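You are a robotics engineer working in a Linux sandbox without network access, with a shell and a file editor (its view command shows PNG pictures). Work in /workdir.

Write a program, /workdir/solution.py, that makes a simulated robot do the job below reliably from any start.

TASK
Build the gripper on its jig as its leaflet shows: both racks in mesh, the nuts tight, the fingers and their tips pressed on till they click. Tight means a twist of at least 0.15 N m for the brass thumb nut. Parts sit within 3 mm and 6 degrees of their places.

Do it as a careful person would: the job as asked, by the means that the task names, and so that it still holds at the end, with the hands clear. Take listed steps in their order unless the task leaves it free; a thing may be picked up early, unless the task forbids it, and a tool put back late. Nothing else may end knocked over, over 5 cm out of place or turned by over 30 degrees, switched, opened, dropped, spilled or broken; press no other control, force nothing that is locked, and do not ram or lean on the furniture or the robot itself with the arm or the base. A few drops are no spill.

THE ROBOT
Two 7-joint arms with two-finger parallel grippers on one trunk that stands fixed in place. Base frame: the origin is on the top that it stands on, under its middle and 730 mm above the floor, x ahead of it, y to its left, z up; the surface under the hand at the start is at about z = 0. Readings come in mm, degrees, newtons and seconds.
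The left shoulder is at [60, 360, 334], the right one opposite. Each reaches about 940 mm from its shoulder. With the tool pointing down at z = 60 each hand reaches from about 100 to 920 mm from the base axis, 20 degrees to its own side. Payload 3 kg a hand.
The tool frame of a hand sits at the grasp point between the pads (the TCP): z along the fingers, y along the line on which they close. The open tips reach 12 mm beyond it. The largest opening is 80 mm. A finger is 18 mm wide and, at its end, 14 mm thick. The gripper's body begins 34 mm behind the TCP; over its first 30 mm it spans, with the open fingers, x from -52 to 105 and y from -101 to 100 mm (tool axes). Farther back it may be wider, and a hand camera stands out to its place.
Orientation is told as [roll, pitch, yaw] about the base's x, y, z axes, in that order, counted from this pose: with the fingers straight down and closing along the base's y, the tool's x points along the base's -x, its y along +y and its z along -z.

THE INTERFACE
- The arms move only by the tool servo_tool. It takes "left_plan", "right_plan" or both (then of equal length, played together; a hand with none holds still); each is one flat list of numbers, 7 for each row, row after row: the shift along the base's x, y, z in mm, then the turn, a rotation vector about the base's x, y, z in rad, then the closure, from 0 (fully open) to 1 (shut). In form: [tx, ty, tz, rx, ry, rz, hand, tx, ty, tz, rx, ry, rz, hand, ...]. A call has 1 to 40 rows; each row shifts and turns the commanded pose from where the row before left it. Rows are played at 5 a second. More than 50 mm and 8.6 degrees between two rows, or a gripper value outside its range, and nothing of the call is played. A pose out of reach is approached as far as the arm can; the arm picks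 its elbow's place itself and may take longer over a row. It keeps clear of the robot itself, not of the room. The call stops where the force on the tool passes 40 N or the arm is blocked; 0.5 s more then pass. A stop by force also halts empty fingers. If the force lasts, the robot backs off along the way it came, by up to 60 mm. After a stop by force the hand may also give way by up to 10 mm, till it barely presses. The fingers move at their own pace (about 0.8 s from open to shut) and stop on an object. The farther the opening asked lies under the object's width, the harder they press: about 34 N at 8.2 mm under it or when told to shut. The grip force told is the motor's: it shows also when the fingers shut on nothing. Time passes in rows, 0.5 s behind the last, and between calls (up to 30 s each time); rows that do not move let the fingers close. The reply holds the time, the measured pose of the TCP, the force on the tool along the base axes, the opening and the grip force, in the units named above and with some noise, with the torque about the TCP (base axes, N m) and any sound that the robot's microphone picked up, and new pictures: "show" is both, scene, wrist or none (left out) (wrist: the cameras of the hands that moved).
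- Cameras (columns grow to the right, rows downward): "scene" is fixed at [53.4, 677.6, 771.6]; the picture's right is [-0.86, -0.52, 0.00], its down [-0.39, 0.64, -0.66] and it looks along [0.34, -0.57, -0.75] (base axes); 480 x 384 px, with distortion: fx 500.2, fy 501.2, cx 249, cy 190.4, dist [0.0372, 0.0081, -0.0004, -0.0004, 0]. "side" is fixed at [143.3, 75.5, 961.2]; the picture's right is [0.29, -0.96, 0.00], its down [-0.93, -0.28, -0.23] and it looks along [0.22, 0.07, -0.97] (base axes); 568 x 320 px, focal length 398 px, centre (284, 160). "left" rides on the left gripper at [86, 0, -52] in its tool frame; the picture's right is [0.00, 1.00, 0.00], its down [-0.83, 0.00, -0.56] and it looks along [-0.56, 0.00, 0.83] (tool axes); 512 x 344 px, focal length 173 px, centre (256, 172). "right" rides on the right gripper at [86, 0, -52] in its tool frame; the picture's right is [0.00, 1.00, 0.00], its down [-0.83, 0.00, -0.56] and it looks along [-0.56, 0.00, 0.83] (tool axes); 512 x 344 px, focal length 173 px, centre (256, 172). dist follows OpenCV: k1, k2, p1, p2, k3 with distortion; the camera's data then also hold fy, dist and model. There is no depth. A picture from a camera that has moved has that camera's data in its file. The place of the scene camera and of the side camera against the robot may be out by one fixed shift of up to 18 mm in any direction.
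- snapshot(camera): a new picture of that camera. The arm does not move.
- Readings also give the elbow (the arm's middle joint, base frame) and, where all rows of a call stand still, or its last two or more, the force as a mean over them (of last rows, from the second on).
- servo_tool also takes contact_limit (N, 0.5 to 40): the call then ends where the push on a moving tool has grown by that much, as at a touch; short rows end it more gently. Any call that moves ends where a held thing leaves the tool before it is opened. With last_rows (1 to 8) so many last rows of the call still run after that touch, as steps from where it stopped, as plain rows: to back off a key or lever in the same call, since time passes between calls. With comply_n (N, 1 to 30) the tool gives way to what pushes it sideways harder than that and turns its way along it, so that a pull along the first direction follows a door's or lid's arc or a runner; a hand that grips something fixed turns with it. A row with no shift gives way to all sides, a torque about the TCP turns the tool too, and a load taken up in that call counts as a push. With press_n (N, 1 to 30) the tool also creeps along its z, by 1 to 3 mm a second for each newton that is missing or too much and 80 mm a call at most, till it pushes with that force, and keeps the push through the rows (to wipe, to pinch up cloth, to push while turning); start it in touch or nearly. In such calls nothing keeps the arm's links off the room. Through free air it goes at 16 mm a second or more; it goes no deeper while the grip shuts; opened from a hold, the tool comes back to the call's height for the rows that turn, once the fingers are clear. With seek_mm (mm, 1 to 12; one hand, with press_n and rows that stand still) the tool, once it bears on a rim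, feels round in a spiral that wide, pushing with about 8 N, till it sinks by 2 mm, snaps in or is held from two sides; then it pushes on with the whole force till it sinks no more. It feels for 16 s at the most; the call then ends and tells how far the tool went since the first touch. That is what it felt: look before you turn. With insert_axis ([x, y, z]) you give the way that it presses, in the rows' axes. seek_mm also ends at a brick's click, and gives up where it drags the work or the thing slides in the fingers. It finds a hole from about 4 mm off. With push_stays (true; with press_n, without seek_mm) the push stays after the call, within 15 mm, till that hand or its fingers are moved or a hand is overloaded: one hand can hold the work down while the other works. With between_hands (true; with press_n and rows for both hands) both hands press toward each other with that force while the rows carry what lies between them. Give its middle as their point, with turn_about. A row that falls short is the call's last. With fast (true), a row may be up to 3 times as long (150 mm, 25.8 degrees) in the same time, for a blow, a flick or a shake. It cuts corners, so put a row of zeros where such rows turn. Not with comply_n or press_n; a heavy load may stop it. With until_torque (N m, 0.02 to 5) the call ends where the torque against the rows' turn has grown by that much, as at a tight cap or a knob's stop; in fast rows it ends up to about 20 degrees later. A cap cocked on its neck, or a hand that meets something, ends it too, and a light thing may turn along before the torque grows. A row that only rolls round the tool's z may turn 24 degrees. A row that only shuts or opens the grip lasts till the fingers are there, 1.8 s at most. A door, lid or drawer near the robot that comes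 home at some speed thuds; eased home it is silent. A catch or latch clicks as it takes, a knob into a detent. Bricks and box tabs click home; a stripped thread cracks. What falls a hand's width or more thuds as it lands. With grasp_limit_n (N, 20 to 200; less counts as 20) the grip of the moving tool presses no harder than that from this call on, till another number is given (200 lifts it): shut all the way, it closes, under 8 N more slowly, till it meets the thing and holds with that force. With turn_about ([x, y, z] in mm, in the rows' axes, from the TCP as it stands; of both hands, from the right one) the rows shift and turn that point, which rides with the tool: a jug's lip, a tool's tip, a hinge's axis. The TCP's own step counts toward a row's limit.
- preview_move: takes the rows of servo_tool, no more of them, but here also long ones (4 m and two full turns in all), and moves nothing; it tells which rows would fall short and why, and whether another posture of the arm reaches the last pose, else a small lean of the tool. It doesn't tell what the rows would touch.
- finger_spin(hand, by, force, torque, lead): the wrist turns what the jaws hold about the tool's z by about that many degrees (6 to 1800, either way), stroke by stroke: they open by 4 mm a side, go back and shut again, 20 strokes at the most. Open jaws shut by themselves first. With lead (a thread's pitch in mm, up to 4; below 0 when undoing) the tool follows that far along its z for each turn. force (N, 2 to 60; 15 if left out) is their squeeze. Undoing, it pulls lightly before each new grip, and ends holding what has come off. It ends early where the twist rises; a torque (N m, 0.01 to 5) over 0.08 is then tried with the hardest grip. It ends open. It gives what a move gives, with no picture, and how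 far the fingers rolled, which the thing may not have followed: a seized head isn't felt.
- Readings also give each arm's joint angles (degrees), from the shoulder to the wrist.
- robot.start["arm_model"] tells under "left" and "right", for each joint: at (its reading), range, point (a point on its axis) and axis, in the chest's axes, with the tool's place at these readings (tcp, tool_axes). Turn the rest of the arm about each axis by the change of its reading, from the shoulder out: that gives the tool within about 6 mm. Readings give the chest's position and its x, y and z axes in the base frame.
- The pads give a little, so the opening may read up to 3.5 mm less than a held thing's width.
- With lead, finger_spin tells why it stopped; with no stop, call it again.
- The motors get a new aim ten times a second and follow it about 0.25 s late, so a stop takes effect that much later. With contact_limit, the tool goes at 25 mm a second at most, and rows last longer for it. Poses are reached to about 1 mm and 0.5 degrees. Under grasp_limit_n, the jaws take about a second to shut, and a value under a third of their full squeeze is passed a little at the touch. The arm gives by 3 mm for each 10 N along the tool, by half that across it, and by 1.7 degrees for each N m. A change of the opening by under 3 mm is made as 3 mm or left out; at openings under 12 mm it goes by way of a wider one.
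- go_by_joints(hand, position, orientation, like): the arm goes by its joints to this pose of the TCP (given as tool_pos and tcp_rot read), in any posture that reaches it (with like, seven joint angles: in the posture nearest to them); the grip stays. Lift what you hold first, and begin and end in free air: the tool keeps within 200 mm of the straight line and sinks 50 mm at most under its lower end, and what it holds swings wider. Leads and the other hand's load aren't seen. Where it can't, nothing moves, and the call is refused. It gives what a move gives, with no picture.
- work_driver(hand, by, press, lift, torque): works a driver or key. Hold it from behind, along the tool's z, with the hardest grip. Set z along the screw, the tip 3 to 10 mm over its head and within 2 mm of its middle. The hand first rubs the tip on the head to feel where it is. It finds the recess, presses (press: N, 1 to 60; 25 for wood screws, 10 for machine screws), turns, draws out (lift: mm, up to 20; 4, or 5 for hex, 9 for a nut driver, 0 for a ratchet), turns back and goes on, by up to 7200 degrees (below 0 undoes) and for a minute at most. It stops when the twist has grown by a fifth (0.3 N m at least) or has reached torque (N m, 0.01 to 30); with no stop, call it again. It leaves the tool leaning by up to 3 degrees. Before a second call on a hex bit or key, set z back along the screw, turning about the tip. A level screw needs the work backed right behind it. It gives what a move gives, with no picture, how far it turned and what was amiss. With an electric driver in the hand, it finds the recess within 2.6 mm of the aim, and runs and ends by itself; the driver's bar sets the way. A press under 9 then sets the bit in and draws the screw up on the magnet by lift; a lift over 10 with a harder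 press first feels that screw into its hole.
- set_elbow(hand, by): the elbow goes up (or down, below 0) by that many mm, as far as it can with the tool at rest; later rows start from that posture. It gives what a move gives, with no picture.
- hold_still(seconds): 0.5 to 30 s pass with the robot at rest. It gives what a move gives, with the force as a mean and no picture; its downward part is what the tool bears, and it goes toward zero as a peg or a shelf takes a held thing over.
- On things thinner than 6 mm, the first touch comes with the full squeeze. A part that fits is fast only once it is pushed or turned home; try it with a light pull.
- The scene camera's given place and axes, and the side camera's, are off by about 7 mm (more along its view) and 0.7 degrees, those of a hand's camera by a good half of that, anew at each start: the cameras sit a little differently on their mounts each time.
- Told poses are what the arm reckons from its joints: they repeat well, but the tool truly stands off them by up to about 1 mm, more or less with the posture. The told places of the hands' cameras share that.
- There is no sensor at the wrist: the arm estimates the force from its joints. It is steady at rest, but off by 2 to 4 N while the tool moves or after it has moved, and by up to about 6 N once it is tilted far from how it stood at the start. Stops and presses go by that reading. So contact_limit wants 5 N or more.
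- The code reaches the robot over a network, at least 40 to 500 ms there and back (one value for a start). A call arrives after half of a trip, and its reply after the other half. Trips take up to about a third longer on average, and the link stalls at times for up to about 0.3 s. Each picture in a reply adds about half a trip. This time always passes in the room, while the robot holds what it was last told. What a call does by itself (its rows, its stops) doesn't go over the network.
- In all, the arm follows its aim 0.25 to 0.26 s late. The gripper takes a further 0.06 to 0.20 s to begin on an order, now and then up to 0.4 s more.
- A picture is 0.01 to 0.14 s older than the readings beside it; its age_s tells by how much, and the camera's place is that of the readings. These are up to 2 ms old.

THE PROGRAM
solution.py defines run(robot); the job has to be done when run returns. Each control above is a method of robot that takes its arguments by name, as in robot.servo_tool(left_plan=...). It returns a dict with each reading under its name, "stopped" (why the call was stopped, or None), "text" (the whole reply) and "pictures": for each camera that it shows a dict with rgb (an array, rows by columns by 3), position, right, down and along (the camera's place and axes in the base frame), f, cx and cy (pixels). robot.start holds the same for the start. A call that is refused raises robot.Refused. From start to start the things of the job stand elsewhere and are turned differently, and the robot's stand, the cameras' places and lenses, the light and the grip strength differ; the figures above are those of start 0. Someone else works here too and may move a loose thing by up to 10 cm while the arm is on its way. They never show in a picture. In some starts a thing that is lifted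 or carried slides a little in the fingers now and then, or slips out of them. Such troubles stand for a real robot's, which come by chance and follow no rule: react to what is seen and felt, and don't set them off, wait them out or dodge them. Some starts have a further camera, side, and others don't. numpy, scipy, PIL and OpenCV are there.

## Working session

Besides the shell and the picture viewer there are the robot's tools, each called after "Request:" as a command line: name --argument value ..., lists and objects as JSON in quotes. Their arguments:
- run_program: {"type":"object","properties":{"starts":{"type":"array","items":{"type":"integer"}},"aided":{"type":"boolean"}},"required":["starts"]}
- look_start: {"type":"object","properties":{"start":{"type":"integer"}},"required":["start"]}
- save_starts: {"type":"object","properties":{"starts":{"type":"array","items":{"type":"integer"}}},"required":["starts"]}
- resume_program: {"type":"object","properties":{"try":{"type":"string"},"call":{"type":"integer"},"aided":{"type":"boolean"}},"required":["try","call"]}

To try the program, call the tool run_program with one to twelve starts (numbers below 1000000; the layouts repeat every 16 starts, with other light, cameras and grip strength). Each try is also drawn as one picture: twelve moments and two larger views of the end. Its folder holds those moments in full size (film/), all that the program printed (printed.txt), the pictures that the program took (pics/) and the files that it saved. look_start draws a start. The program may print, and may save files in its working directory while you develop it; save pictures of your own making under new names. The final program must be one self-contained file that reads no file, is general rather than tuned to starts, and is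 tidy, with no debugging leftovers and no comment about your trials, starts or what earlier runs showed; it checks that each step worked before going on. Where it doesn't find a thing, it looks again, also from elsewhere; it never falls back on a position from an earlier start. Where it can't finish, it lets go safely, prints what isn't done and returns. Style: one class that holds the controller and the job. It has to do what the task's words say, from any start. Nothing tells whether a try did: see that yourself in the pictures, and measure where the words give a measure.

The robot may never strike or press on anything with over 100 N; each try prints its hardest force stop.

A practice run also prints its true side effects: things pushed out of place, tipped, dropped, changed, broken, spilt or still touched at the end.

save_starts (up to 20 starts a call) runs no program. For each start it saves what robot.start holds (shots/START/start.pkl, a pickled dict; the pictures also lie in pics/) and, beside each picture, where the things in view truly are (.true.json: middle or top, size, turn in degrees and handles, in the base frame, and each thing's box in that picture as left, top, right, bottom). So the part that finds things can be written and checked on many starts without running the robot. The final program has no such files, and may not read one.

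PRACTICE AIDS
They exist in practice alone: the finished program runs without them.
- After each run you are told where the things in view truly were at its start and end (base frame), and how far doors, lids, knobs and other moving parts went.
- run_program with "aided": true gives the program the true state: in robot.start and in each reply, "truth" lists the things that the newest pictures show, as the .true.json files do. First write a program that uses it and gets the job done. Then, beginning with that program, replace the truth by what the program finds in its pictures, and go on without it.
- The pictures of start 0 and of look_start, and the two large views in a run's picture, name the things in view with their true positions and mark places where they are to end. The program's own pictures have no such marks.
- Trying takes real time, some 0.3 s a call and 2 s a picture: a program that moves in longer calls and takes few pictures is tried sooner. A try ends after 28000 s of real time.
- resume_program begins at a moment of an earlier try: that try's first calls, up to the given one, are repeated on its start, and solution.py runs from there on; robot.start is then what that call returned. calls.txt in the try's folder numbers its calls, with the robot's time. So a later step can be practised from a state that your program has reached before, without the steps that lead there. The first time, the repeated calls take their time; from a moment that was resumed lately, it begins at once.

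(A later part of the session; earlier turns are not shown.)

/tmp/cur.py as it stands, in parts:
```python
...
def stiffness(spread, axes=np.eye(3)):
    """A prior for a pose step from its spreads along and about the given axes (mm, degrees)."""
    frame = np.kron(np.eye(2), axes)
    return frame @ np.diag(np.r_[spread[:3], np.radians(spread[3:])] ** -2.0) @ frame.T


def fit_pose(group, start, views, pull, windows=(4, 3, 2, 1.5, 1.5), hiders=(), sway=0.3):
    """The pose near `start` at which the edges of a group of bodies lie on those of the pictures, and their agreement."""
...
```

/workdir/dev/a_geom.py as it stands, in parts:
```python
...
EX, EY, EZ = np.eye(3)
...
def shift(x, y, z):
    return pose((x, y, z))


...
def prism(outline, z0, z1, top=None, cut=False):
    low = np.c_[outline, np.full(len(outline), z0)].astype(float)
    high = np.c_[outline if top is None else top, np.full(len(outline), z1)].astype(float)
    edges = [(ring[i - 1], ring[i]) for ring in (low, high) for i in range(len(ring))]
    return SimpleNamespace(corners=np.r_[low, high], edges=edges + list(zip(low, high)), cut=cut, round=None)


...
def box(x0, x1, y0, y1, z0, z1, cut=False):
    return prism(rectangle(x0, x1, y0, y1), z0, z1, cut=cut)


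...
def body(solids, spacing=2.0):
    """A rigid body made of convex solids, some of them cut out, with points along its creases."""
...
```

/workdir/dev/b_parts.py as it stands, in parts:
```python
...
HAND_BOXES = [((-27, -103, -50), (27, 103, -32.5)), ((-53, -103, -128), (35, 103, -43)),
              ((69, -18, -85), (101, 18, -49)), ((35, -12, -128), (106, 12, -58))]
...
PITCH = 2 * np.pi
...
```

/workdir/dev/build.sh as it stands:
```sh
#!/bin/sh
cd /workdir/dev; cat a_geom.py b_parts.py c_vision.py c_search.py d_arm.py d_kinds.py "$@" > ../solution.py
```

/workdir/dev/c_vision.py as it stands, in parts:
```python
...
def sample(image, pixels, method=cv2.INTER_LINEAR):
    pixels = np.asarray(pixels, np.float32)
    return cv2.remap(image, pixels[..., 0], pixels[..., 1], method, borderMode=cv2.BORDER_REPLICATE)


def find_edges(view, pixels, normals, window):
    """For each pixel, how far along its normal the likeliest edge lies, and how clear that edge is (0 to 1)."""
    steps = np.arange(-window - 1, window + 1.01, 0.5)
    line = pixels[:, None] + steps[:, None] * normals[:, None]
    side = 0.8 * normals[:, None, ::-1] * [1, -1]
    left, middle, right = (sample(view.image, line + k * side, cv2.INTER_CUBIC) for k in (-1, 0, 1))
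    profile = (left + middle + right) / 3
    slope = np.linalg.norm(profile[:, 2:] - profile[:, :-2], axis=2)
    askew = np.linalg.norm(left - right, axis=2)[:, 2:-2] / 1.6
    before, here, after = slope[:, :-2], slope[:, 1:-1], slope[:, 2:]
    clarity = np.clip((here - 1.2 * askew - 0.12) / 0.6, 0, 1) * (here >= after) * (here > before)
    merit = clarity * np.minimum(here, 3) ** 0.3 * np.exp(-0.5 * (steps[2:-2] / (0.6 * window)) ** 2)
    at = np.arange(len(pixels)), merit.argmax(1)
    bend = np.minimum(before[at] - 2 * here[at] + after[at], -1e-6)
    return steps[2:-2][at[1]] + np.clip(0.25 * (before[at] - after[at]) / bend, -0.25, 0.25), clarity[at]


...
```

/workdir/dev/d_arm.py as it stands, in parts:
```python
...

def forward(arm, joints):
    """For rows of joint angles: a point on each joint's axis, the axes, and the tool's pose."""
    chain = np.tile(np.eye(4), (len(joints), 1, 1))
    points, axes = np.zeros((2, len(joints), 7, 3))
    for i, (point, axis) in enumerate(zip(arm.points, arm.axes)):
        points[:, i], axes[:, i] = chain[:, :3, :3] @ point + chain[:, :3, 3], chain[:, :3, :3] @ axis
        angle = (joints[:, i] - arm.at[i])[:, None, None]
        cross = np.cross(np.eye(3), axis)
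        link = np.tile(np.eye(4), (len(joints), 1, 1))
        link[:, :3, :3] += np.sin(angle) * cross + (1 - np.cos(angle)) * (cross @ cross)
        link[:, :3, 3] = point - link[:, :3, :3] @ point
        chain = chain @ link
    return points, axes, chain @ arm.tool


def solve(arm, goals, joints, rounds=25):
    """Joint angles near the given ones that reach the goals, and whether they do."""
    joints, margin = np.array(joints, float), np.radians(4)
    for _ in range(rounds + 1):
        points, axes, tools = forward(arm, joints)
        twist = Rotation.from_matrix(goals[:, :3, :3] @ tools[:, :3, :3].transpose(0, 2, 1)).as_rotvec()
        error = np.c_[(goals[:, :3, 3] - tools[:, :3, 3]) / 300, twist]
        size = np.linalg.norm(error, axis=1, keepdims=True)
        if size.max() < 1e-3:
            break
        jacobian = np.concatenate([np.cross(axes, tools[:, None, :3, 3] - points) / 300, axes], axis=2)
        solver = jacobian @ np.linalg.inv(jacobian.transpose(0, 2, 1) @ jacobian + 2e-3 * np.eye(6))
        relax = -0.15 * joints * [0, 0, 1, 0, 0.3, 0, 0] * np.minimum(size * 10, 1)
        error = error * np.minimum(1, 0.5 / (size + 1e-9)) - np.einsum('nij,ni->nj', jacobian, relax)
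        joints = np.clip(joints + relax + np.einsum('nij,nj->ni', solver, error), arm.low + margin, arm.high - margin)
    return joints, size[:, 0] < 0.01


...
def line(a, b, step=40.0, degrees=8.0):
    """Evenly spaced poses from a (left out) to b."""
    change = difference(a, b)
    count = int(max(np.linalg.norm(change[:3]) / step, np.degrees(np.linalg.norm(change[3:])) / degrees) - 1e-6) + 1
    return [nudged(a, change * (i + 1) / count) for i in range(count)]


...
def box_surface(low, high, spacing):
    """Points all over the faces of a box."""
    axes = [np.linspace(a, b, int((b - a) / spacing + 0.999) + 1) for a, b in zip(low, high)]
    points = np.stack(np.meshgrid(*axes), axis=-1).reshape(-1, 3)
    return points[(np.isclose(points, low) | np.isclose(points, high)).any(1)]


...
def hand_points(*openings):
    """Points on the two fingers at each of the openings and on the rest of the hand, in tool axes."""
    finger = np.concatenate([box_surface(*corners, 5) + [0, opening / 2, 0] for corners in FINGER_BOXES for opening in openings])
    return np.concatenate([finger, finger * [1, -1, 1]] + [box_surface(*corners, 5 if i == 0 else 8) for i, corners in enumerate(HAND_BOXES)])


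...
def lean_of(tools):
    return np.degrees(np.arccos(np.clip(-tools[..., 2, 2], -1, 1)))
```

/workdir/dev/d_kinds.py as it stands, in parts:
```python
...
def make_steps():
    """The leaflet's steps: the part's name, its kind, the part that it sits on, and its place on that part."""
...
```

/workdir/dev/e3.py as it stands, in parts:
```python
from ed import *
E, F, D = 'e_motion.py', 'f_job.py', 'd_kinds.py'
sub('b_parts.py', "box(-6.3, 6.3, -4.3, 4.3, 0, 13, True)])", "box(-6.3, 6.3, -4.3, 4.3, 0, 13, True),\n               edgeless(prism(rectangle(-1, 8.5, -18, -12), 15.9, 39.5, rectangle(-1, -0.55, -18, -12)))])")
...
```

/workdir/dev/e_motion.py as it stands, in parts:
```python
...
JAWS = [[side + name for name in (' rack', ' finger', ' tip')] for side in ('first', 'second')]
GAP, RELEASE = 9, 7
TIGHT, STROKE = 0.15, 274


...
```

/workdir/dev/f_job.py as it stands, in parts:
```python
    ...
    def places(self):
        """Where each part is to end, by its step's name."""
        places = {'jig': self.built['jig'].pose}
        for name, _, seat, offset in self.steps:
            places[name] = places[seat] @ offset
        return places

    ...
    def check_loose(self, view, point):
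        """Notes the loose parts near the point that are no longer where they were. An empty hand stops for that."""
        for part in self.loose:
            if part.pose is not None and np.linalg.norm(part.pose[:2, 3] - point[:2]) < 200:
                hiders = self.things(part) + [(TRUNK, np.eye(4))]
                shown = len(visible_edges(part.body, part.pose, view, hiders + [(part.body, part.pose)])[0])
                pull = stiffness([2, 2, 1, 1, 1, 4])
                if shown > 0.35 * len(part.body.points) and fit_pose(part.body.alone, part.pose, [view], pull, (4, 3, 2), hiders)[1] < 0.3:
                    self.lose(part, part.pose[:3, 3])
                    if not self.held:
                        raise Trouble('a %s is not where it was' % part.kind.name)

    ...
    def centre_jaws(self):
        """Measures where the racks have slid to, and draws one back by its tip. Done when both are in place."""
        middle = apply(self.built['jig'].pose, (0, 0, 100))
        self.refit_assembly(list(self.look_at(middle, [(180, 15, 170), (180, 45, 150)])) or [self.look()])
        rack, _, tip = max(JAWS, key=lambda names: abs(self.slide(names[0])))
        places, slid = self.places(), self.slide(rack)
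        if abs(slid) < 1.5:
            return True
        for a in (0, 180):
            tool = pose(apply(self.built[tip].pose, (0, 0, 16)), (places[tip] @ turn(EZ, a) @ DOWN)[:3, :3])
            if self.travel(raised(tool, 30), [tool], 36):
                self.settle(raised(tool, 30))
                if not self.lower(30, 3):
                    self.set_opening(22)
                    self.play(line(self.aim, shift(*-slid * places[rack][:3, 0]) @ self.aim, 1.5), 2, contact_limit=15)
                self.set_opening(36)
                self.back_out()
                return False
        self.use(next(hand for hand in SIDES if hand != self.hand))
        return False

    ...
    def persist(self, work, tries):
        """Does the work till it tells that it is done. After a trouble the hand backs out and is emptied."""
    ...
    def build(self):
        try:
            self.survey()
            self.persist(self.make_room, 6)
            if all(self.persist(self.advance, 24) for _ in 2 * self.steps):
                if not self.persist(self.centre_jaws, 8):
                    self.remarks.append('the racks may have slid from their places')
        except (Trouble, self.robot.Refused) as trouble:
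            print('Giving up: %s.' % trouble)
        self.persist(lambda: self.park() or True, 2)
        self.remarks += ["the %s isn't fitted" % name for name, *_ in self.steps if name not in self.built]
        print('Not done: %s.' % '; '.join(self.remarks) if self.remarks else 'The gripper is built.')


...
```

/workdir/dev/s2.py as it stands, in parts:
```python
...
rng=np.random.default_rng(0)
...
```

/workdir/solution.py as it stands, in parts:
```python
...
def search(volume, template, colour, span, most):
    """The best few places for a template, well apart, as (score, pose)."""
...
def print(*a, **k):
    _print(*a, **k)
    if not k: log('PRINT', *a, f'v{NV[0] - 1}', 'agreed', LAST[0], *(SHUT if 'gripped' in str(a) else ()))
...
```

```bash
cd /workdir/dev; cat d_kinds.py; sed -n 214,240p f_job.py; python -m pyflakes --version 2>&1 | head -1
```

```text
# ---------------------------------------------------------------- how each part lies, is gripped and is fitted

def resting(b, down):
    """The pose in which the body lies on the bench on its side that faces `down`."""
    planes = ConvexHull(b.hull).equations
    nearness = (planes[:, :3] @ unit(down)) / -(planes[:, :3] @ b.middle + planes[:, 3])
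    p = pose(rotation=Rotation.align_vectors([-EZ], [planes[nearness.argmax(), :3]])[0].as_matrix())
    return raised(p, -apply(p, b.hull)[:, 2].min())


def make_grips(b, sites):
    """Tool poses in the body's axes that pinch it at the sites (point, closing axis, width, demerit) and touch no more."""
    tools, widths, costs = [], [], []
    for point, axis, width, demerit in sites:
        along = EX if axis[2] else -EZ
        base = pose(point, np.array([np.cross(axis, along), axis, along]).T)
        points = hand_points(round(width + 2))
        room = np.where(points[:, 2] < -30, 2.0, 0.3)
        for angle, (x, z), flip in product(np.arange(0, 360, 7.5), ((0, 0), (0, 4.5), (0, 9), (5.5, 9), (-5.5, 9)), (0, 180)):
            tool = base @ turn(EY, angle) @ turn(EZ, flip) @ shift(-x, 0, -z)
            local = apply(tool, points)
            near = np.all((local > b.hull.min(0) - 2) & (local < b.hull.max(0) + 2), axis=1)
            if np.all(depth_outside(b, local[near]) > room[near]):
                tools.append(tool), widths.append(width), costs.append(demerit + (abs(x) * 2 + z) / 30)
    return SimpleNamespace(tools=np.array(tools), widths=np.array(widths), costs=np.array(costs))


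def rough_grips(kind, p):
    """Grips from above across the middle of a part that lies at p, at any angle."""
    hull, tools, widths = apply(p, kind.body.hull), [], []
    tips = np.r_[apply(p, kind.centre)[:2], max(hull[:, 2].min() + 3, hull[:, 2].max() - 25)]
    for yaw, lean in product(range(0, 360, 10), (0, -15, 15, 30)):
        tool = raised(pose(tips) @ turn(EZ, yaw) @ turn(EY, lean) @ DOWN @ shift(0, 0, -12), abs(lean) / 6)
        across = apply(inverse(tool), hull)[:, 1]
        tools.append(inverse(p) @ tool @ shift(0, (across.min() + across.max()) / 2, 0)), widths.append(np.ptp(across))
    return SimpleNamespace(tools=np.array(tools), widths=np.array(widths), costs=np.array(widths) / 20)


def make_plan(hand, twin, grips, index, twins=(), spots=(), rough=False):
    """Which hand takes a part by which grip, and then fits it as one of the twins or sets it down at one of the spots."""
    return SimpleNamespace(hand=hand, twin=twin, grip=grips.tools[index], width=grips.widths[index],
                           twins=twins, spots=spots, rough=rough)


def make_kind(name, b, colour, folds, downs, sites, entry, play=(0.5, 0.5, 0.1, 0.1, 0.1, 0.5), lean=23, press=0,
              coloured=None, shell=None):
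    """A kind of part. It looks the same after 1/folds of a turn. It is fitted over `entry` mm by a tool that leans
    by `lean` degrees at most, is pressed home with `press` newtons, and then has that play (mm, degrees)."""
    grips = make_grips(b, sites)
    grips.final = lean_of(grips.tools) < lean
    cloud = np.random.default_rng(0).uniform(b.hull.min(0), b.hull.max(0), (9000, 3))
    return SimpleNamespace(name=name, body=b, colour=colour, folds=folds, entry=entry, press=press, coloured=coloured,
                           centre=cloud[depth_outside(b, cloud) < 0].mean(0),
                           play=np.r_[play[:5], play[5] if folds <= 2 else 0.01],
                           twins=np.array([turn(EZ, 360 * i / folds) for i in range(folds)]),
                           rests=np.array([resting(shell or b, down) for down in downs]), grips=grips)


def make_steps():
    """The leaflet's steps: the part's name, its kind, the part that it sits on, and its place on that part."""
    motor = make_kind('motor', MOTOR, 'brass', 24, [-EZ, EX], [((0, 0, 34), EY, 24.9, 0), ((0, 0, 18), EY, 24, 0.5)], 6,
                      coloured=body([rod(0, 0, 12.45, 24.8, 39.3)]))
    housing = make_kind('housing', HOUSING, 'red', 2, [-EZ, EX, EY],
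                        [((0, 0, z), EX, 46.6, z // 28) for z in (17.5, 25, 28)] + [((0, 0, 17.5), EZ, 35, 0.5)], 64.5)
    guide = make_kind('guide', GUIDE, 'dark', 2, [-EZ, EZ, EY],
                      [((x, 0, 8), EY, 47, abs(x) / 60) for x in (-45, -22, 22, 45)] + [((0, 33, 8), EX, 15.5, 2)], 29.5)
    pinion = make_kind('pinion', PINION, 'brass', 10, [-EZ, EX, EZ],
                       [((0, 0, z), apply(turn(EZ, a), EY), *rest) for a in (0, 18) for z, *rest in ((19, 14.1, 0), (21.5, 14.1, 0.7), (8.5, 22.5, 2))], 17.5)
    pinion.grips.final &= pinion.grips.widths < 20
    rack = make_kind('rack', RACK, 'cream', 1, [-EZ, -EY, EY],
                     [((-20.35, -1.4, 24), EX, 12.1, 0), ((-20.35, -1.4, 24), EY, 8.15, 1)]
                     + [((-20.35, y, 27), EX, 12.1, 1.2) for y in (-3.9, 1.1)] + [((3, y, 4.75), EZ, 9.5, 2) for y in (0, -3)],
                     23.6, (2, 0.3, 0.1, 1, 0.1, 0.2))
    cover = make_kind('cover', COVER, 'grey', 2, [-EZ, EZ],
                      [((x, 0, 5), EY, 46.9, abs(x) / 60) for x in (-45, -22, 22, 45)] + [((0, 35, 5), EX, 18, 2)], 21.7)
    nut = make_kind('nut', NUT, 'brass', 24, [-EZ, EX, EZ], [((0, 0, 12), EY, 19.7, 0), ((0, 0, 8), EY, 19.7, 0.2)],
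                    9.5, lean=1)
    nut.grips.final &= np.abs(nut.grips.tools[:, 0, 3]) < 1
    finger = make_kind('finger', FINGER, 'dark', 1, [EX, -EZ, -EX, -EY, EY],
                       [((-4.55, -15, z), EY, 18.1, 0) for z in (31, 38, 45)] + [((-4.55, -15, 50), EX, 8, 1), ((0, -8.7, 8), EX, 18, 0.6)]
                       + [((-4, -8.7, 8), EY, 32.2, 0.6), ((-2, -15, 38), EY, 18.1, 0.8), ((-3, -15, 30.6), EZ, 61.3, 2)],
                       13, (2, 0.7, 0.2, 2, 0.7, 0.7), lean=8, press=28)
    tip = make_kind('tip', TIP, 'orange', 2, [EX, EY, EZ, -EZ],
                    [((0, 0, 13), EY, 24.5, 0), ((0, 0, 13), EX, 14, 0.5), ((0, 0, 11), EZ, 22, 0.8)],
                    17, (2, 1.5, 0.3, 2, 0.7, 0.7), lean=8, press=28,
                    shell=body([box(-7.5, 7.5, -12.5, 12.5, 0, 22)]))
    tip.grips.final |= (lean_of(tip.grips.tools) < 61) & (tip.grips.tools[:, 2, 0] > 0) & (tip.grips.widths > 24)
    on_post, on_blade = shift(-20.35, -1.375, 18.7) @ turn(EZ, 180), shift(-4.55, -15, 44.3)
    return [('motor', motor, 'jig', shift(0, 0, 20)), ('housing', housing, 'jig', shift(0, 0, 26)),
            ('guide', guide, 'jig', shift(0, 0, 61)), ('pinion', pinion, 'motor', shift(0, 0, 45)),
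            ('first rack', rack, 'guide', shift(-15.7, -13.6, 4)),
            ('second rack', rack, 'guide', turn(EZ, 180) @ shift(-15.7, -13.6, 4)),
            ('cover', cover, 'jig', shift(0, 0, 75)),
            ('first nut', nut, 'jig', shift(0, 33, 81)), ('second nut', nut, 'jig', shift(0, -33, 81)),
            ('first finger', finger, 'first rack', on_post), ('second finger', finger, 'second rack', on_post),
            ('first tip', tip, 'first finger', on_blade), ('second tip', tip, 'second finger', on_blade)]


def eased(kind, places, grips):
    """Tool poses [place, grip] that set a part down. Where the hand would touch the bench, they hold the part a
    little tilted, if it then tips the rest of the way by itself."""
    exact, hull = places[:, None] @ grips, kind.body.hull - kind.centre
    tools, back = exact.copy(), -exact[..., :3, 1] * np.sign(exact[..., 2, :1])
    for angle in (7.5, 15, 22.5, 30):
        i, j = np.nonzero((lowest(tools, hand_points(30)) < SKIM + 0.5) & (exact[..., 2, 2] < 0.2))
        tilted, more, most = np.tile(np.eye(4), (3, len(i), 1, 1))
        for p, extra in ((tilted, 0), (more, 7), (most, 8)):
            p[:, :3, :3] = Rotation.from_rotvec(back[i, j] * np.radians(angle + extra)).as_matrix() @ places[i, :3, :3]
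        steady = lowest(most, hull) < lowest(more, hull)
        tilted[:, :3, 3] = np.c_[(places[i] @ np.r_[kind.centre, 1])[:, :2], -lowest(tilted, hull)]
        tools[i[steady], j[steady]] = (tilted @ shift(*-kind.centre) @ grips[j])[steady]
    return tools


def usable_grips(kind):
    """The ways in which a kind of part can lie; for each, the grips that can take it there, and that can set it down so."""
    rests = np.array([rest @ twin for rest in kind.rests for twin in (kind.twins[:1] if rest[2, 2] ** 2 > 0.99 else kind.twins)])
    return rests, *((lowest(tools, hand_points(30)) > SKIM) & (tools[..., 2, 2] < -0.15) & (np.abs(tools[..., 2, 1]) < 0.13)
                    for tools in (rests[:, None] @ kind.grips.tools, eased(kind, rests, kind.grips.tools)))


def likely_poses(volume, kind, rests, most):
    """The best few (score, pose) for a part of the kind in each of the rests."""
    for rest in rests:
        standing = rest[2, 2] ** 2 > 0.99
        looks = [(kind.coloured, kind.colour)] + [(None, 'any')] * bool(kind.coloured and not standing)
        for coloured, colour in looks:
            template = make_template(kind.body, rest, coloured)
            for score, place in search(volume, template, colour, 360 / kind.folds if standing else 360, most):
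                yield score, place @ rest


def sightings(volume, views, kind, rests):
    """Where a part of the kind may lie in one of the rests, likeliest first, as (merit, agreement, pose)."""
    rests = [*rests] + [raised(rests[0], BLOCK_HEIGHT)] * (kind.name == 'cover')
    fits = [(score, *fit_lying(kind, p, views, (2.5, 2, 1.5), sway=1)) for score, p in likely_poses(volume, kind, rests, 5)]
    return sorted(((score + agreed, agreed, p) for score, p, agreed in fits), key=lambda one: -one[0])


def fit_seated(part, goal, views, hiders, heights=(0,)):
    """Fits a part that sits near the goal, within its play, at the best of the heights over it."""
    play = part.kind.play
    starts = [goal @ shift(x, 0, z) for x in ((0, -2.5, 2.5, -5, 5) if play[0] > 1 else (0,)) for z in heights]
    fits = [fit_pose(part.body.alone, p, views, stiffness(play, goal[:3, :3]), (3, 2, 1.5, 1.5), hiders, 0.15) for p in starts]
    return max(fits, key=lambda fit: fit[1] - 0.01 * np.linalg.norm(fit[0][:3, 3] - goal[:3, 3]))


def fit_jaw(group, home, last, views, hiders):
    """Fits a rack with what sits on it. It may have slid from its home, and leans inward under their weight."""
    def merit(p, agreed):
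        return agreed - 0.006 * np.linalg.norm(p[:3, 3] - last[:3, 3])
    starts = [home @ shift(x, 0, 0) @ turn(EX, a) for x in np.arange(-10.5, 26, 1.5) for a in (0, -2, -4)[:2 * len(group) - 1]]
    starts.sort(key=lambda p: -merit(p, agreement([edge_equations(group, p, view, 1.5, hiders) for view in views])))
    pull = stiffness([2, 0.4, 0.2, 1.5, 0.3, 0.3], home[:3, :3])
    return max((fit_pose(group, p, views, pull, (2.5, 2, 1.5), hiders, 0.15) for p in starts[:4]), key=lambda fit: merit(*fit))


def fit_lying(kind, start, views, windows, hiders=(), sway=0.3):
    """Fits a part that lies on the bench. Its tilt is kept, unless it fits clearly better when propped on something."""
    spin = 0.01 if kind.folds > 2 and start[2, 2] ** 2 > 0.99 else 7
    p, agreed = fit_pose(kind.body.alone, start, views, stiffness([4, 4, 0.7, 0.05, 0.05, spin]), windows, hiders, sway)
    if 0.3 < agreed < 0.75:
        propped, better = fit_pose(kind.body.alone, p, views, stiffness([4, 4, 3, 6, 6, spin]), (4, *windows), hiders, sway)
        if better > max(agreed + 0.13, 0.65) and lowest(propped, kind.body.hull) > -3.5:
            return propped, better
    return p, agreed


def tumbled_poses(kind, views, middle, reach, things):
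    """Poses at any tilt and height, within reach of the middle, in which a part fills what the views show in its colour."""
    b, rng = kind.body, np.random.default_rng(0)
    corner, shape = np.r_[middle[:2] - reach, 0], (reach, reach, int(middle[2] + reach) // 2)
    spots = corner + 2 * (np.moveaxis(np.indices(shape), 0, -1).reshape(reach ** 2, -1, 3) + 0.5)
    shown = sum(sample(classify(view)[..., COLOURS.index(kind.colour)], np.clip(project(view, spots), -9, 999)) for view in views)
    shown, spots = (shown.ravel() / len(views)) ** 2, spots.reshape(-1, 3)
    some = np.flatnonzero(shown > 0.2)
    for other, p in things:
        near = some[np.linalg.norm(spots[some] - apply(p, other.middle), axis=1) < other.radius]
        for few in np.array_split(near, len(near) // 20000 + 1):
            shown[few[depth_outside(other, apply(inverse(p), spots[few])) < -0.5]] = -0.3
    cloud = rng.uniform(b.hull.min(0) - 7, b.hull.max(0) + 7, (9000, 3))
    depth = depth_outside(b, cloud)
    points = np.r_[cloud[depth_outside(kind.coloured or b, cloud) < 0][:90], cloud[(depth > 2) & (depth < 7)][:90]] - kind.centre

    def merit(turns, places):
        cells = np.int32((points @ turns.as_matrix().transpose(0, 2, 1) + places[:, None] - corner) / 2)
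        values = shown[np.ravel_multi_index(cells.T, shape, mode='clip')] - (cells.T[2] < 0)
        return values[:-90].mean(0) - 0.7 * np.maximum(values[-90:], 0).mean(0)

    odds = np.maximum(shown[some], 0) ** 3
    if not odds.sum():
        return []
    places = spots[rng.choice(some, 12000, p=odds / odds.sum())]
    upright = Rotation.from_rotvec(rng.uniform(0, 7, (6000, 1)) * EZ) * Rotation.from_matrix(rng.choice(kind.rests, 6000)[:, :3, :3])
    turns = Rotation.concatenate([upright, Rotation.random(6000, random_state=0)])
    best = np.argsort(-merit(turns, places))[:60]
    for spread in np.geomspace(5, 0.7, 12):
        steps = spread * rng.normal(size=(60, 40, 6)) * (np.arange(40) > 0)[:, None]
        best, steps = np.repeat(best, 40), steps.reshape(-1, 6)
        turns, places = Rotation.from_rotvec(steps[:, 3:] / (b.radius + 6)) * turns[best], places[best] + 0.6 * steps[:, :3]
        merits = merit(turns, places)
        best = merits.reshape(60, 40).argmax(1) + 40 * np.arange(60)
    return [pose(places[i], turns[i].as_matrix()) @ shift(*-kind.centre) for i in best[np.argsort(-merits[best])]]


def fit_tumbled(kind, views, middle, reach, things):
    """Fits a part that lies anyhow on or against the things. Returns its pose and its agreement."""
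    starts, fits = tumbled_poses(kind, views, middle, reach, things)[:24], [(np.eye(4), 0)]
    for start in starts:
        p, agreed = fit_pose(kind.body.alone, start, views, stiffness([4, 4, 4, 8, 8, 8]), (5, 4, 3, 2, 1.5, 1.5), things)
        points = apply(p, kind.body.points)
        if points[:, 2].min() > -4 and all(np.mean(depth_outside(b, apply(inverse(q), points)) < -1.5) < 0.1 for b, q in things):
            fits.append((p, agreed))
    return max(fits, key=lambda fit: fit[1] + 0.03 * fit[0][2, 2])


def least_agreement(part):
    """How well a loose part has to fit the pictures. The more often it was lost, the less is asked."""
    return max(0.45 - 0.06 * part.doubts, 0.3)


def cheapest(costs, most):
    """The indices of the lowest few finite costs."""
    order = np.argsort(costs, axis=None, kind='stable')[:most]
    return [np.unravel_index(i, costs.shape) for i in order if costs.flat[i] < np.inf]
        pull = stiffness([0.6, 0.3, 0.1, 0.15, 0.15, 0.4], np.array([np.cross(EY, ray), EY, ray]).T)
        downs = unit(np.array([held.down, -view.tool[2, :3]]) * [1, 0, 1])
        slides = [shift(*far * down) for down in downs[downs @ ray < 0.9] for far in range(4, 22)]
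        slide = max(slides, key=lambda p: agreement([edge_equations(group, p, riding, 1.5)]), default=np.eye(4))
        (change, agreed), (slide, better) = (fit_pose(group, p, [riding], pull, (3, 2, 1.5, 1.5), sway=0.02)
                                             for p in (np.eye(4), slide))
        slid = better > max(agreed + 0.08, 0.35)
        held.pose = (slide if slid else change) @ held.pose
        firm = better > 0.6 and apply(held.pose, held.part.body.hull)[:, 2].min() < (3 if held.part.kind.press else 8)
        if not firm if slid else agreed < 0.3:
            raise Trouble('the %s has slid in the fingers' % held.part.kind.name)

    def release(self):
        """Lets go of the held part where it is."""
        held, self.held = self.held, None
        held.part.pose = self.tool() @ held.pose
        self.set_opening(held.width + RELEASE)

    def set_down(self, spots=()):
        """Sets the held part down on the bench, at one of the spots if the arm gets there."""
        part, grip, source, rough = self.held.part, inverse(self.held.pose), self.held.source, self.held.rough
        for place in chain(spots, self.places_for_held()):
            tool = eased(part.kind, place[None], grip[None])[0, 0]
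            if self.travel(raised(tool, 22), [tool, raised(tool, 70)]):
                if self.lower(16, 2.5) or self.lower(10, 1.2, 5):
                    self.move(raised(self.aim, 0.5))
                self.release()
python3.13: No module named pyflakes
```

```bash
cd /workdir/dev; rm -rf old8; mkdir old8; cp *.py old8/; python - <<'EOF'
import re
def sub(f,a,b,n=1):
    s=open(f).read(); assert s.count(a)>=1,(f,a); 
    if n==1: assert s.count(a)==1,(f,a,s.count(a))
    open(f,'w').write(s.replace(a,b))
sub('f_job.py',"if abs(slid) < 1.5:\n            return True\n","if abs(slid) < 1.2:\n            return True\n        back = shift(*-(slid + np.sign(slid) * JAW_PLAY) * places[rack][:3, 0])\n")
sub('f_job.py',"line(self.aim, shift(*-slid * places[rack][:3, 0]) @ self.aim, 1.5)","line(self.aim, back @ self.aim, 1.5)")
sub('f_job.py',"self.persist(self.centre_jaws, 8)","self.persist(self.centre_jaws, 12)")
sub('e_motion.py',"GAP, RELEASE = 9, 7\nTIGHT, STROKE = 0.15, 274\n",
"GAP, RELEASE = 9, 7    # mm by which the fingers open past a part's width, to take it and to let it go\nJAW_PLAY = 0.6    # mm that a tip gives before its rack follows\nTIGHT, STROKE = 0.15, 274    # N m for a tight nut, and degrees of one stroke of the wrist\n")
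s=open('d_arm.py').read()
i,j=s.index('def forward('),s.index('def solve(')
s=s[:i]+re.sub(r'\bchain\b','links',s[i:j])+s[j:]
open('d_arm.py','w').write(s)
sub('c_vision.py',"    line = pixels[:, None]","    across = pixels[:, None]")
sub('c_vision.py',"sample(view.image, line + k * side","sample(view.image, across + k * side")
s=open('a_geom.py').read()
s='''"""Builds the rack-and-pinion gripper on its jig, as its leaflet shows.

The hand cameras survey the bench, and models of the parts are fitted to the edges in the pictures. Each part is taken,
regripped if need be, lined up by sight, let down by touch and then checked by sight. A step that fails is tried anew.
"""
'''+s
open('a_geom.py','w').write(s)
EOF
grep -n "TIGHT" *.py | grep -v old | head; ./build.sh e_motion.py f_job.py; python - <<'EOF'
import ast,collections,re
src=open('/workdir/solution.py').read()
t=ast.parse(src)
names=collections.Counter(re.findall(r'[A-Za-z_]\w*',src))
for n in ast.walk(t):
    if isinstance(n,(ast.FunctionDef,ast.ClassDef)) and names[n.name]<2: print('unused',n.name)
    if isinstance(n,ast.Name) and isinstance(n.ctx,ast.Store) and names[n.id]<2: print('unused var',n.id)
    if isinstance(n,ast.alias) and names[(n.asname or n.name).split('.')[-1]]<2: print('unused import',n.name)
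for f in ast.walk(t):
    if isinstance(f,ast.FunctionDef):
        st={n.id for n in ast.walk(f) if isinstance(n,ast.Name) and isinstance(n.ctx,ast.Store)}|{a.arg for a in f.args.args}
        ld={n.id for n in ast.walk(f) if isinstance(n,ast.Name) and isinstance(n.ctx,ast.Load)}
        u=st-ld-{'_','self'}
        if u: print(f.name,u)
print(len(src.split('\n')),max(map(len,src.split('\n'))), sum(len(l)>130 for l in src.split('\n')))
print([l for l in src.split('\n') if re.search(r'\bopen\(|truth|pickle|print\(',l)])
EOF
```

```text
e_motion.py:12:TIGHT, STROKE = 0.15, 274    # N m for a tight nut, and degrees of one stroke of the wrist
f_job.py:381:            hard = hard + 1 if 'torque' in str(self.roll_to(STROKE / 2, until_torque=TIGHT)) else 0
unused run
unused __init__
make_volume {'layer'}
match {'score'}
find_on_bench {'shown'}
1845 158 10
["                print('Trying again: %s.' % trouble)", "            print('Giving up: %s.' % trouble)", "        print('Not done: %s.' % '; '.join(self.remarks) if self.remarks else 'The gripper is built.')"]
```

```bash
cd /workdir; grep -n "0.15 z" runs/044_start100/log.txt | cut -c1-260 | sed -n 1,40p; cat runs/044_start100/printed.txt | head; awk 'length>130' solution.py
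```

```text
126:   #402 0.15 z 101.2 F [5.3, -0.8, -2.8] w 18.9 | 
127:   #410 0.15 z 102.1 F [3.2, 1.2, 0.1] w 18.7 | stopped in row 2: the torque grew by the amount asked
128:   #419 0.15 z 101.8 F [2.0, 0.2, 0.5] w 18.7 | stopped in row 5: the torque grew by the amount asked
129:   #427 0.15 z 102.0 F [1.3, 1.0, -1.0] w 18.7 | stopped in row 4: the torque grew by the amount asked
130:   #436 0.15 z 101.1 F [3.4, 1.8, 1.6] w 18.9 | 
131:   #444 0.15 z 101.6 F [3.2, -1.3, -2.7] w 18.9 | 
132:   #449 0.15 z 101.0 F [3.6, -2.3, -4.3] w 18.9 | 
133:   #453 0.15 z 101.9 F [0.4, -0.3, 2.0] w 18.9 | stopped in row 6: the torque grew by the amount asked
134:   #462 0.15 z 101.4 F [6.7, -1.7, 0.3] w 18.9 | stopped in row 5: the torque grew by the amount asked
135:   #471 0.15 z 103.2 F [5.8, -2.4, -7.9] w 18.7 | stopped in row 2: the torque grew by the amount asked
136:   #481 0.15 z 101.9 F [2.6, 3.4, 3.4] w 18.9 | stopped in row 2: the torque grew by the amount asked
149:   #528 0.15 z 101.9 F [2.8, 3.6, -1.0] w 18.7 | 
150:   #534 0.15 z 101.3 F [-1.8, 3.0, 0.3] w 18.7 | 
151:   #542 0.15 z 101.2 F [3.2, -0.8, -2.8] w 18.9 | 
152:   #550 0.15 z 101.3 F [3.6, -2.6, -2.1] w 19.1 | 
153:   #558 0.15 z 101.4 F [-0.4, 5.3, -0.1] w 18.7 | 
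154:   #565 0.15 z 101.7 F [2.3, 4.6, 1.3] w 18.7 | 
155:   #573 0.15 z 101.5 F [-3.6, 4.2, -0.4] w 18.7 | 
156:   #580 0.15 z 101.1 F [0.5, -1.9, 0.2] w 18.7 | stopped in row 8: the torque grew by the amount asked
157:   #590 0.15 z 101.5 F [2.6, 1.6, -0.6] w 18.9 | stopped in row 2: the torque grew by the amount asked
158:   #599 0.15 z 101.9 F [-0.5, 2.5, -0.8] w 18.9 | stopped in row 2: the torque grew by the amount asked
159:   #607 0.15 z 101.4 F [2.0, 0.3, 0.3] w 18.9 | stopped in row 2: the torque grew by the amount asked
Trying again: the arm was stopped on its way.
The gripper is built.
SURROUNDINGS = body([box(-500, 500, -900, -440, 0, 110), box(150, 500, -900, -430, 0, 265), box(350, 700, -1200, 1000, 0, 900)], 2000)
            + [prism(np.array([(-2.2, 1.35), (-0.8, 5.5), (0.8, 5.5), (2.2, 1.35)]) + [i * PITCH, 0], 4, 5.7) for i in range(-3, 5)])
    return np.concatenate([finger, finger * [1, -1, 1]] + [box_surface(*corners, 5 if i == 0 else 8) for i, corners in enumerate(HAND_BOXES)])
    for heights, sparse in ((relief.bare, points[::23]), (relief.bare, points[points[:, 2] > -45]), (relief.tight, points[points[:, 2] < -40])):
                       [((0, 0, z), apply(turn(EZ, a), EY), *rest) for a in (0, 18) for z, *rest in ((19, 14.1, 0), (21.5, 14.1, 0.7), (8.5, 22.5, 2))], 17.5)
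                       [((-4.55, -15, z), EY, 18.1, 0) for z in (31, 38, 45)] + [((-4.55, -15, 50), EX, 8, 1), ((0, -8.7, 8), EX, 18, 0.6)]
    upright = Rotation.from_rotvec(rng.uniform(0, 7, (6000, 1)) * EZ) * Rotation.from_matrix(rng.choice(kind.rests, 6000)[:, :3, :3])
UNSEEN = body([box(0, 900, -800, 900, 0, 70), prism(rectangle(485, 900, -800, 900), 0, 265, rectangle(625, 900, -800, 900))], 2000)
        costs = np.tile(grips.costs[chosen], len(places)) / 2 + (lean_of(tools) / 60) ** 2 + (lean_of(exact) - lean_of(tools)) / 12
                if shown > 0.35 * len(part.body.points) and fit_pose(part.body.alone, part.pose, [view], pull, (4, 3, 2), hiders)[1] < 0.3:
```

```bash
cd /workdir/dev; python - <<'EOF'
def sub(f,a,b):
    s=open(f).read(); assert s.count(a)==1,(f,a,s.count(a)); open(f,'w').write(s.replace(a,b))
sub('a_geom.py' if 'SURROUNDINGS' in open('a_geom.py').read() else 'b_parts.py',"box(150, 500, -900, -430, 0, 265), box(350","box(150, 500, -900, -430, 0, 265),\n                     box(350")
sub('b_parts.py',"+ [i * PITCH, 0], 4, 5.7) for i in range(-3, 5)])","+ [i * PITCH, 0], 4, 5.7)\n               for i in range(-3, 5)])")
sub('d_arm.py',"    return np.concatenate([finger, finger * [1, -1, 1]] + [box_surface(*corners, 5 if i == 0 else 8) for i, corners in enumerate(HAND_BOXES)])",
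"    rest = [box_surface(*corners, 5 if i == 0 else 8) for i, corners in enumerate(HAND_BOXES)]\n    return np.concatenate([finger, finger * [1, -1, 1], *rest])")
sub('d_arm.py',"(relief.bare, points[points[:, 2] > -45]), (relief.tight","(relief.bare, points[points[:, 2] > -45]),\n                            (relief.tight")
sub('d_kinds.py',"for a in (0, 18) for z, *rest in ((19","for a in (0, 18)\n                        for z, *rest in ((19")
sub('d_kinds.py',"""for z in (31, 38, 45)] + [((-4.55, -15, 50), EX, 8, 1), ((0, -8.7, 8), EX, 18, 0.6)]
                       + [((-4, -8.7, 8), EY, 32.2, 0.6), ((-2, -15, 38), EY, 18.1, 0.8), ((-3, -15, 30.6), EZ, 61.3, 2)],""",
"""for z in (31, 38, 45)]
                       + [((-4.55, -15, 50), EX, 8, 1), ((0, -8.7, 8), EX, 18, 0.6), ((-4, -8.7, 8), EY, 32.2, 0.6),
                          ((-2, -15, 38), EY, 18.1, 0.8), ((-3, -15, 30.6), EZ, 61.3, 2)],""")
sub('d_kinds.py',"""    upright = Rotation.from_rotvec(rng.uniform(0, 7, (6000, 1)) * EZ) * Rotation.from_matrix(rng.choice(kind.rests, 6000)[:, :3, :3])
""","""    yaws = Rotation.from_rotvec(rng.uniform(0, 7, (6000, 1)) * EZ)
    upright = yaws * Rotation.from_matrix(rng.choice(kind.rests, 6000)[:, :3, :3])
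""")
sub('e_motion.py',"UNSEEN = body([box(0, 900, -800, 900, 0, 70), prism(","UNSEEN = body([box(0, 900, -800, 900, 0, 70),\n               prism(")
sub('f_job.py',"""        costs = np.tile(grips.costs[chosen], len(places)) / 2 + (lean_of(tools) / 60) ** 2 + (lean_of(exact) - lean_of(tools)) / 12
""","""        leans = lean_of(tools)
        costs = np.tile(grips.costs[chosen], len(places)) / 2 + (leans / 60) ** 2 + (lean_of(exact) - leans) / 12
""")
sub('f_job.py',"""                pull = stiffness([2, 2, 1, 1, 1, 4])
                if shown > 0.35 * len(part.body.points) and fit_pose(part.body.alone, part.pose, [view], pull, (4, 3, 2), hiders)[1] < 0.3:
""","""                in_sight, pull = shown > 0.35 * len(part.body.points), stiffness([2, 2, 1, 1, 1, 4])
                if in_sight and fit_pose(part.body.alone, part.pose, [view], pull, (4, 3, 2), hiders)[1] < 0.3:
""")
EOF
./build.sh e_motion.py f_job.py; awk 'length>130' ../solution.py; cd ..; python -c "
import solution as s; print(len(s.make_steps()), s.hand_points(30).shape)"; cp solution.py dev/final_candidate.py
sed -n 600,612p runs/044_start100/calls.txt | cut -c1-200
cat > solution.py <<'EOF'
import numpy as np
def run(robot):
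    r = robot.start
    hand = min(('left', 'right'), key=lambda h: r[h + '_tool_pos'][2])
    print(hand, r[hand + '_tcp_rot'], r[hand + '_moment'], r[hand + '_gripper_width'], r[hand + '_gripper_force'], r[hand + '_joint angles'])
    for i in range(14):
        r = robot.servo_tool(**{hand + '_plan': [0, 0, 0, 0, 0, -0.1, 1]})
        print(r[hand + '_tcp_rot'][2], r[hand + '_moment'], r[hand + '_gripper_force'], r['stopped'])
EOF
```

```text
13 (3726, 3)
600 991.4 s servo_tool
601 992.6 s servo_tool
602 995.9 s servo_tool
603 997.1 s servo_tool
604 998.4 s servo_tool
605 999.6 s servo_tool
606 1000.9 s servo_tool
607 1001.7 s servo_tool
608 1005.0 s servo_tool
609 1006.4 s servo_tool
610 1008.5 s servo_tool
611 1010.1 s servo_tool
612 1010.2 s snapshot
```

Request:
resume_program --try "044_start100" --call 607 --aided true

```text
start 100: the program ran to its end; ended at 1014 s after 14 calls; force stops 0; side effects: gr nut1 is still touched; picture: runs/045_start100/film.png
truly, at the start (base frame, mm): gear motor middle [385.0, 220.0, 32.0], turned 108.0 degrees; motor housing middle [236.0, 236.0, 18.0], turned -170.0 degrees; rack guide middle [109.0, 181.0, 7.0], turned -76.0 degrees; brass pinion middle [309.0, 244.0, 12.0], turned 149.0 degrees; slotted cover middle [432.0, -95.0, 15.0], turned -90.0 degrees; toothed rack middle [331.0, 337.0, 16.0], turned 176.0 degrees; toothed rack middle [442.0, 178.0, 16.0], turned 70.0 degrees; brass thumb nut middle [206.0, -162.0, 8.0], turned 157.0 degrees; gripper finger middle [226.0, 133.0, 6.0], turned -145.0 degrees; rubber fingertip middle [352.0, -182.0, 8.0], turned -32.0 degrees; brass thumb nut middle [434.0, -182.0, 8.0], turned 24.0 degrees; gripper finger middle [181.0, 11.0, 6.0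], turned -139.0 degrees; rubber fingertip middle [217.0, -53.0, 8.0], turned 142.0 degrees; gripper leaflet middle [596.0, 75.0, 133.0], turned -90.0 degrees; idler wheel middle [437.0, -330.0, 6.0], turned -90.0 degrees
truly, at the end (base frame, mm): gear motor middle [347.0, 75.0, 52.0], turned 98.0 degrees; motor housing middle [347.0, 75.0, 43.0], turned -89.0 degrees; rack guide middle [346.0, 75.0, 68.0], turned -89.0 degrees; brass pinion middle [347.0, 75.0, 77.0], turned -173.0 degrees; slotted cover middle [346.0, 74.0, 78.0], turned 90.0 degrees; toothed rack middle [332.0, 98.0, 81.0], turned -90.0 degrees; toothed rack middle [360.0, 51.0, 81.0], turned 91.0 degrees; brass thumb nut middle [314.0, 75.0, 89.0], turned -142.0 degrees; gripper finger middle [226.0, 133.0, 6.0], turned -145.0 degrees; rubber fingertip middle [352.0, -182.0, 8.0], turned -32.0 degrees; brass thumb nut middle [380.0, 75.0, 89.0], turned 57.0 degrees; gripper finger middle [181.0, 11.0, 6.0], turned -139.0 degrees; rubber fingertip middle [217.0, -53.0, 8.0], turned 142.0 degrees; gripper leaflet middle [596.0, 75.0, 133.0], turned -90.0 degrees; turntable base middle [357.0, -595.0, 48.0], turned -90.0 degrees; turntable leaflet middle [596.0, -595.0, 133.0], turned -90.0 degrees
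left [0.1, -0.1, 36.0] [-0.01, 0.37, 0.13] 18.9 39.0 [32.6, 7.7, 8.5, 151.0, -3.5, 21.4, 80.3]
30.8 [0.27, 0.47, 0.33] 39.2 None
24.9 [-0.19, 0.33, 0.18] 38.8 None
18.9 [0.2, 0.51, 0.2] 38.7 None
13.4 [-0.14, 0.27, 0.3] 39.1 None
8.2 [-0.15, 0.32, 0.45] 38.8 None
2.2 [0.01, 0.15, 0.29] 39.2 None
-3.6 [-0.05, 0.2, 0.22] 38.8 None
-9.7 [0.12, 0.16, 0.16] 38.7 None
-15.2 [-0.19, 0.35, 0.31] 38.6 None
-20.5 [0.01, 0.15, 0.3] 39.2 None
-26.3 [-0.23, 0.4, 0.13] 39.0 None
-32.5 [-0.13, 0.07, 0.28] 39.1 None
-38.2 [-0.5, 0.35, 0.23] 39.0 None
-43.9 [-0.06, -0.07, 0.12] 38.8 None
```

```bash
cd /workdir; cp dev/final_candidate.py solution.py; python -c "import solution"; md5sum solution.py
```

```text
eaeb8f5b2982fb5ce62c48def75d771a  solution.py
```

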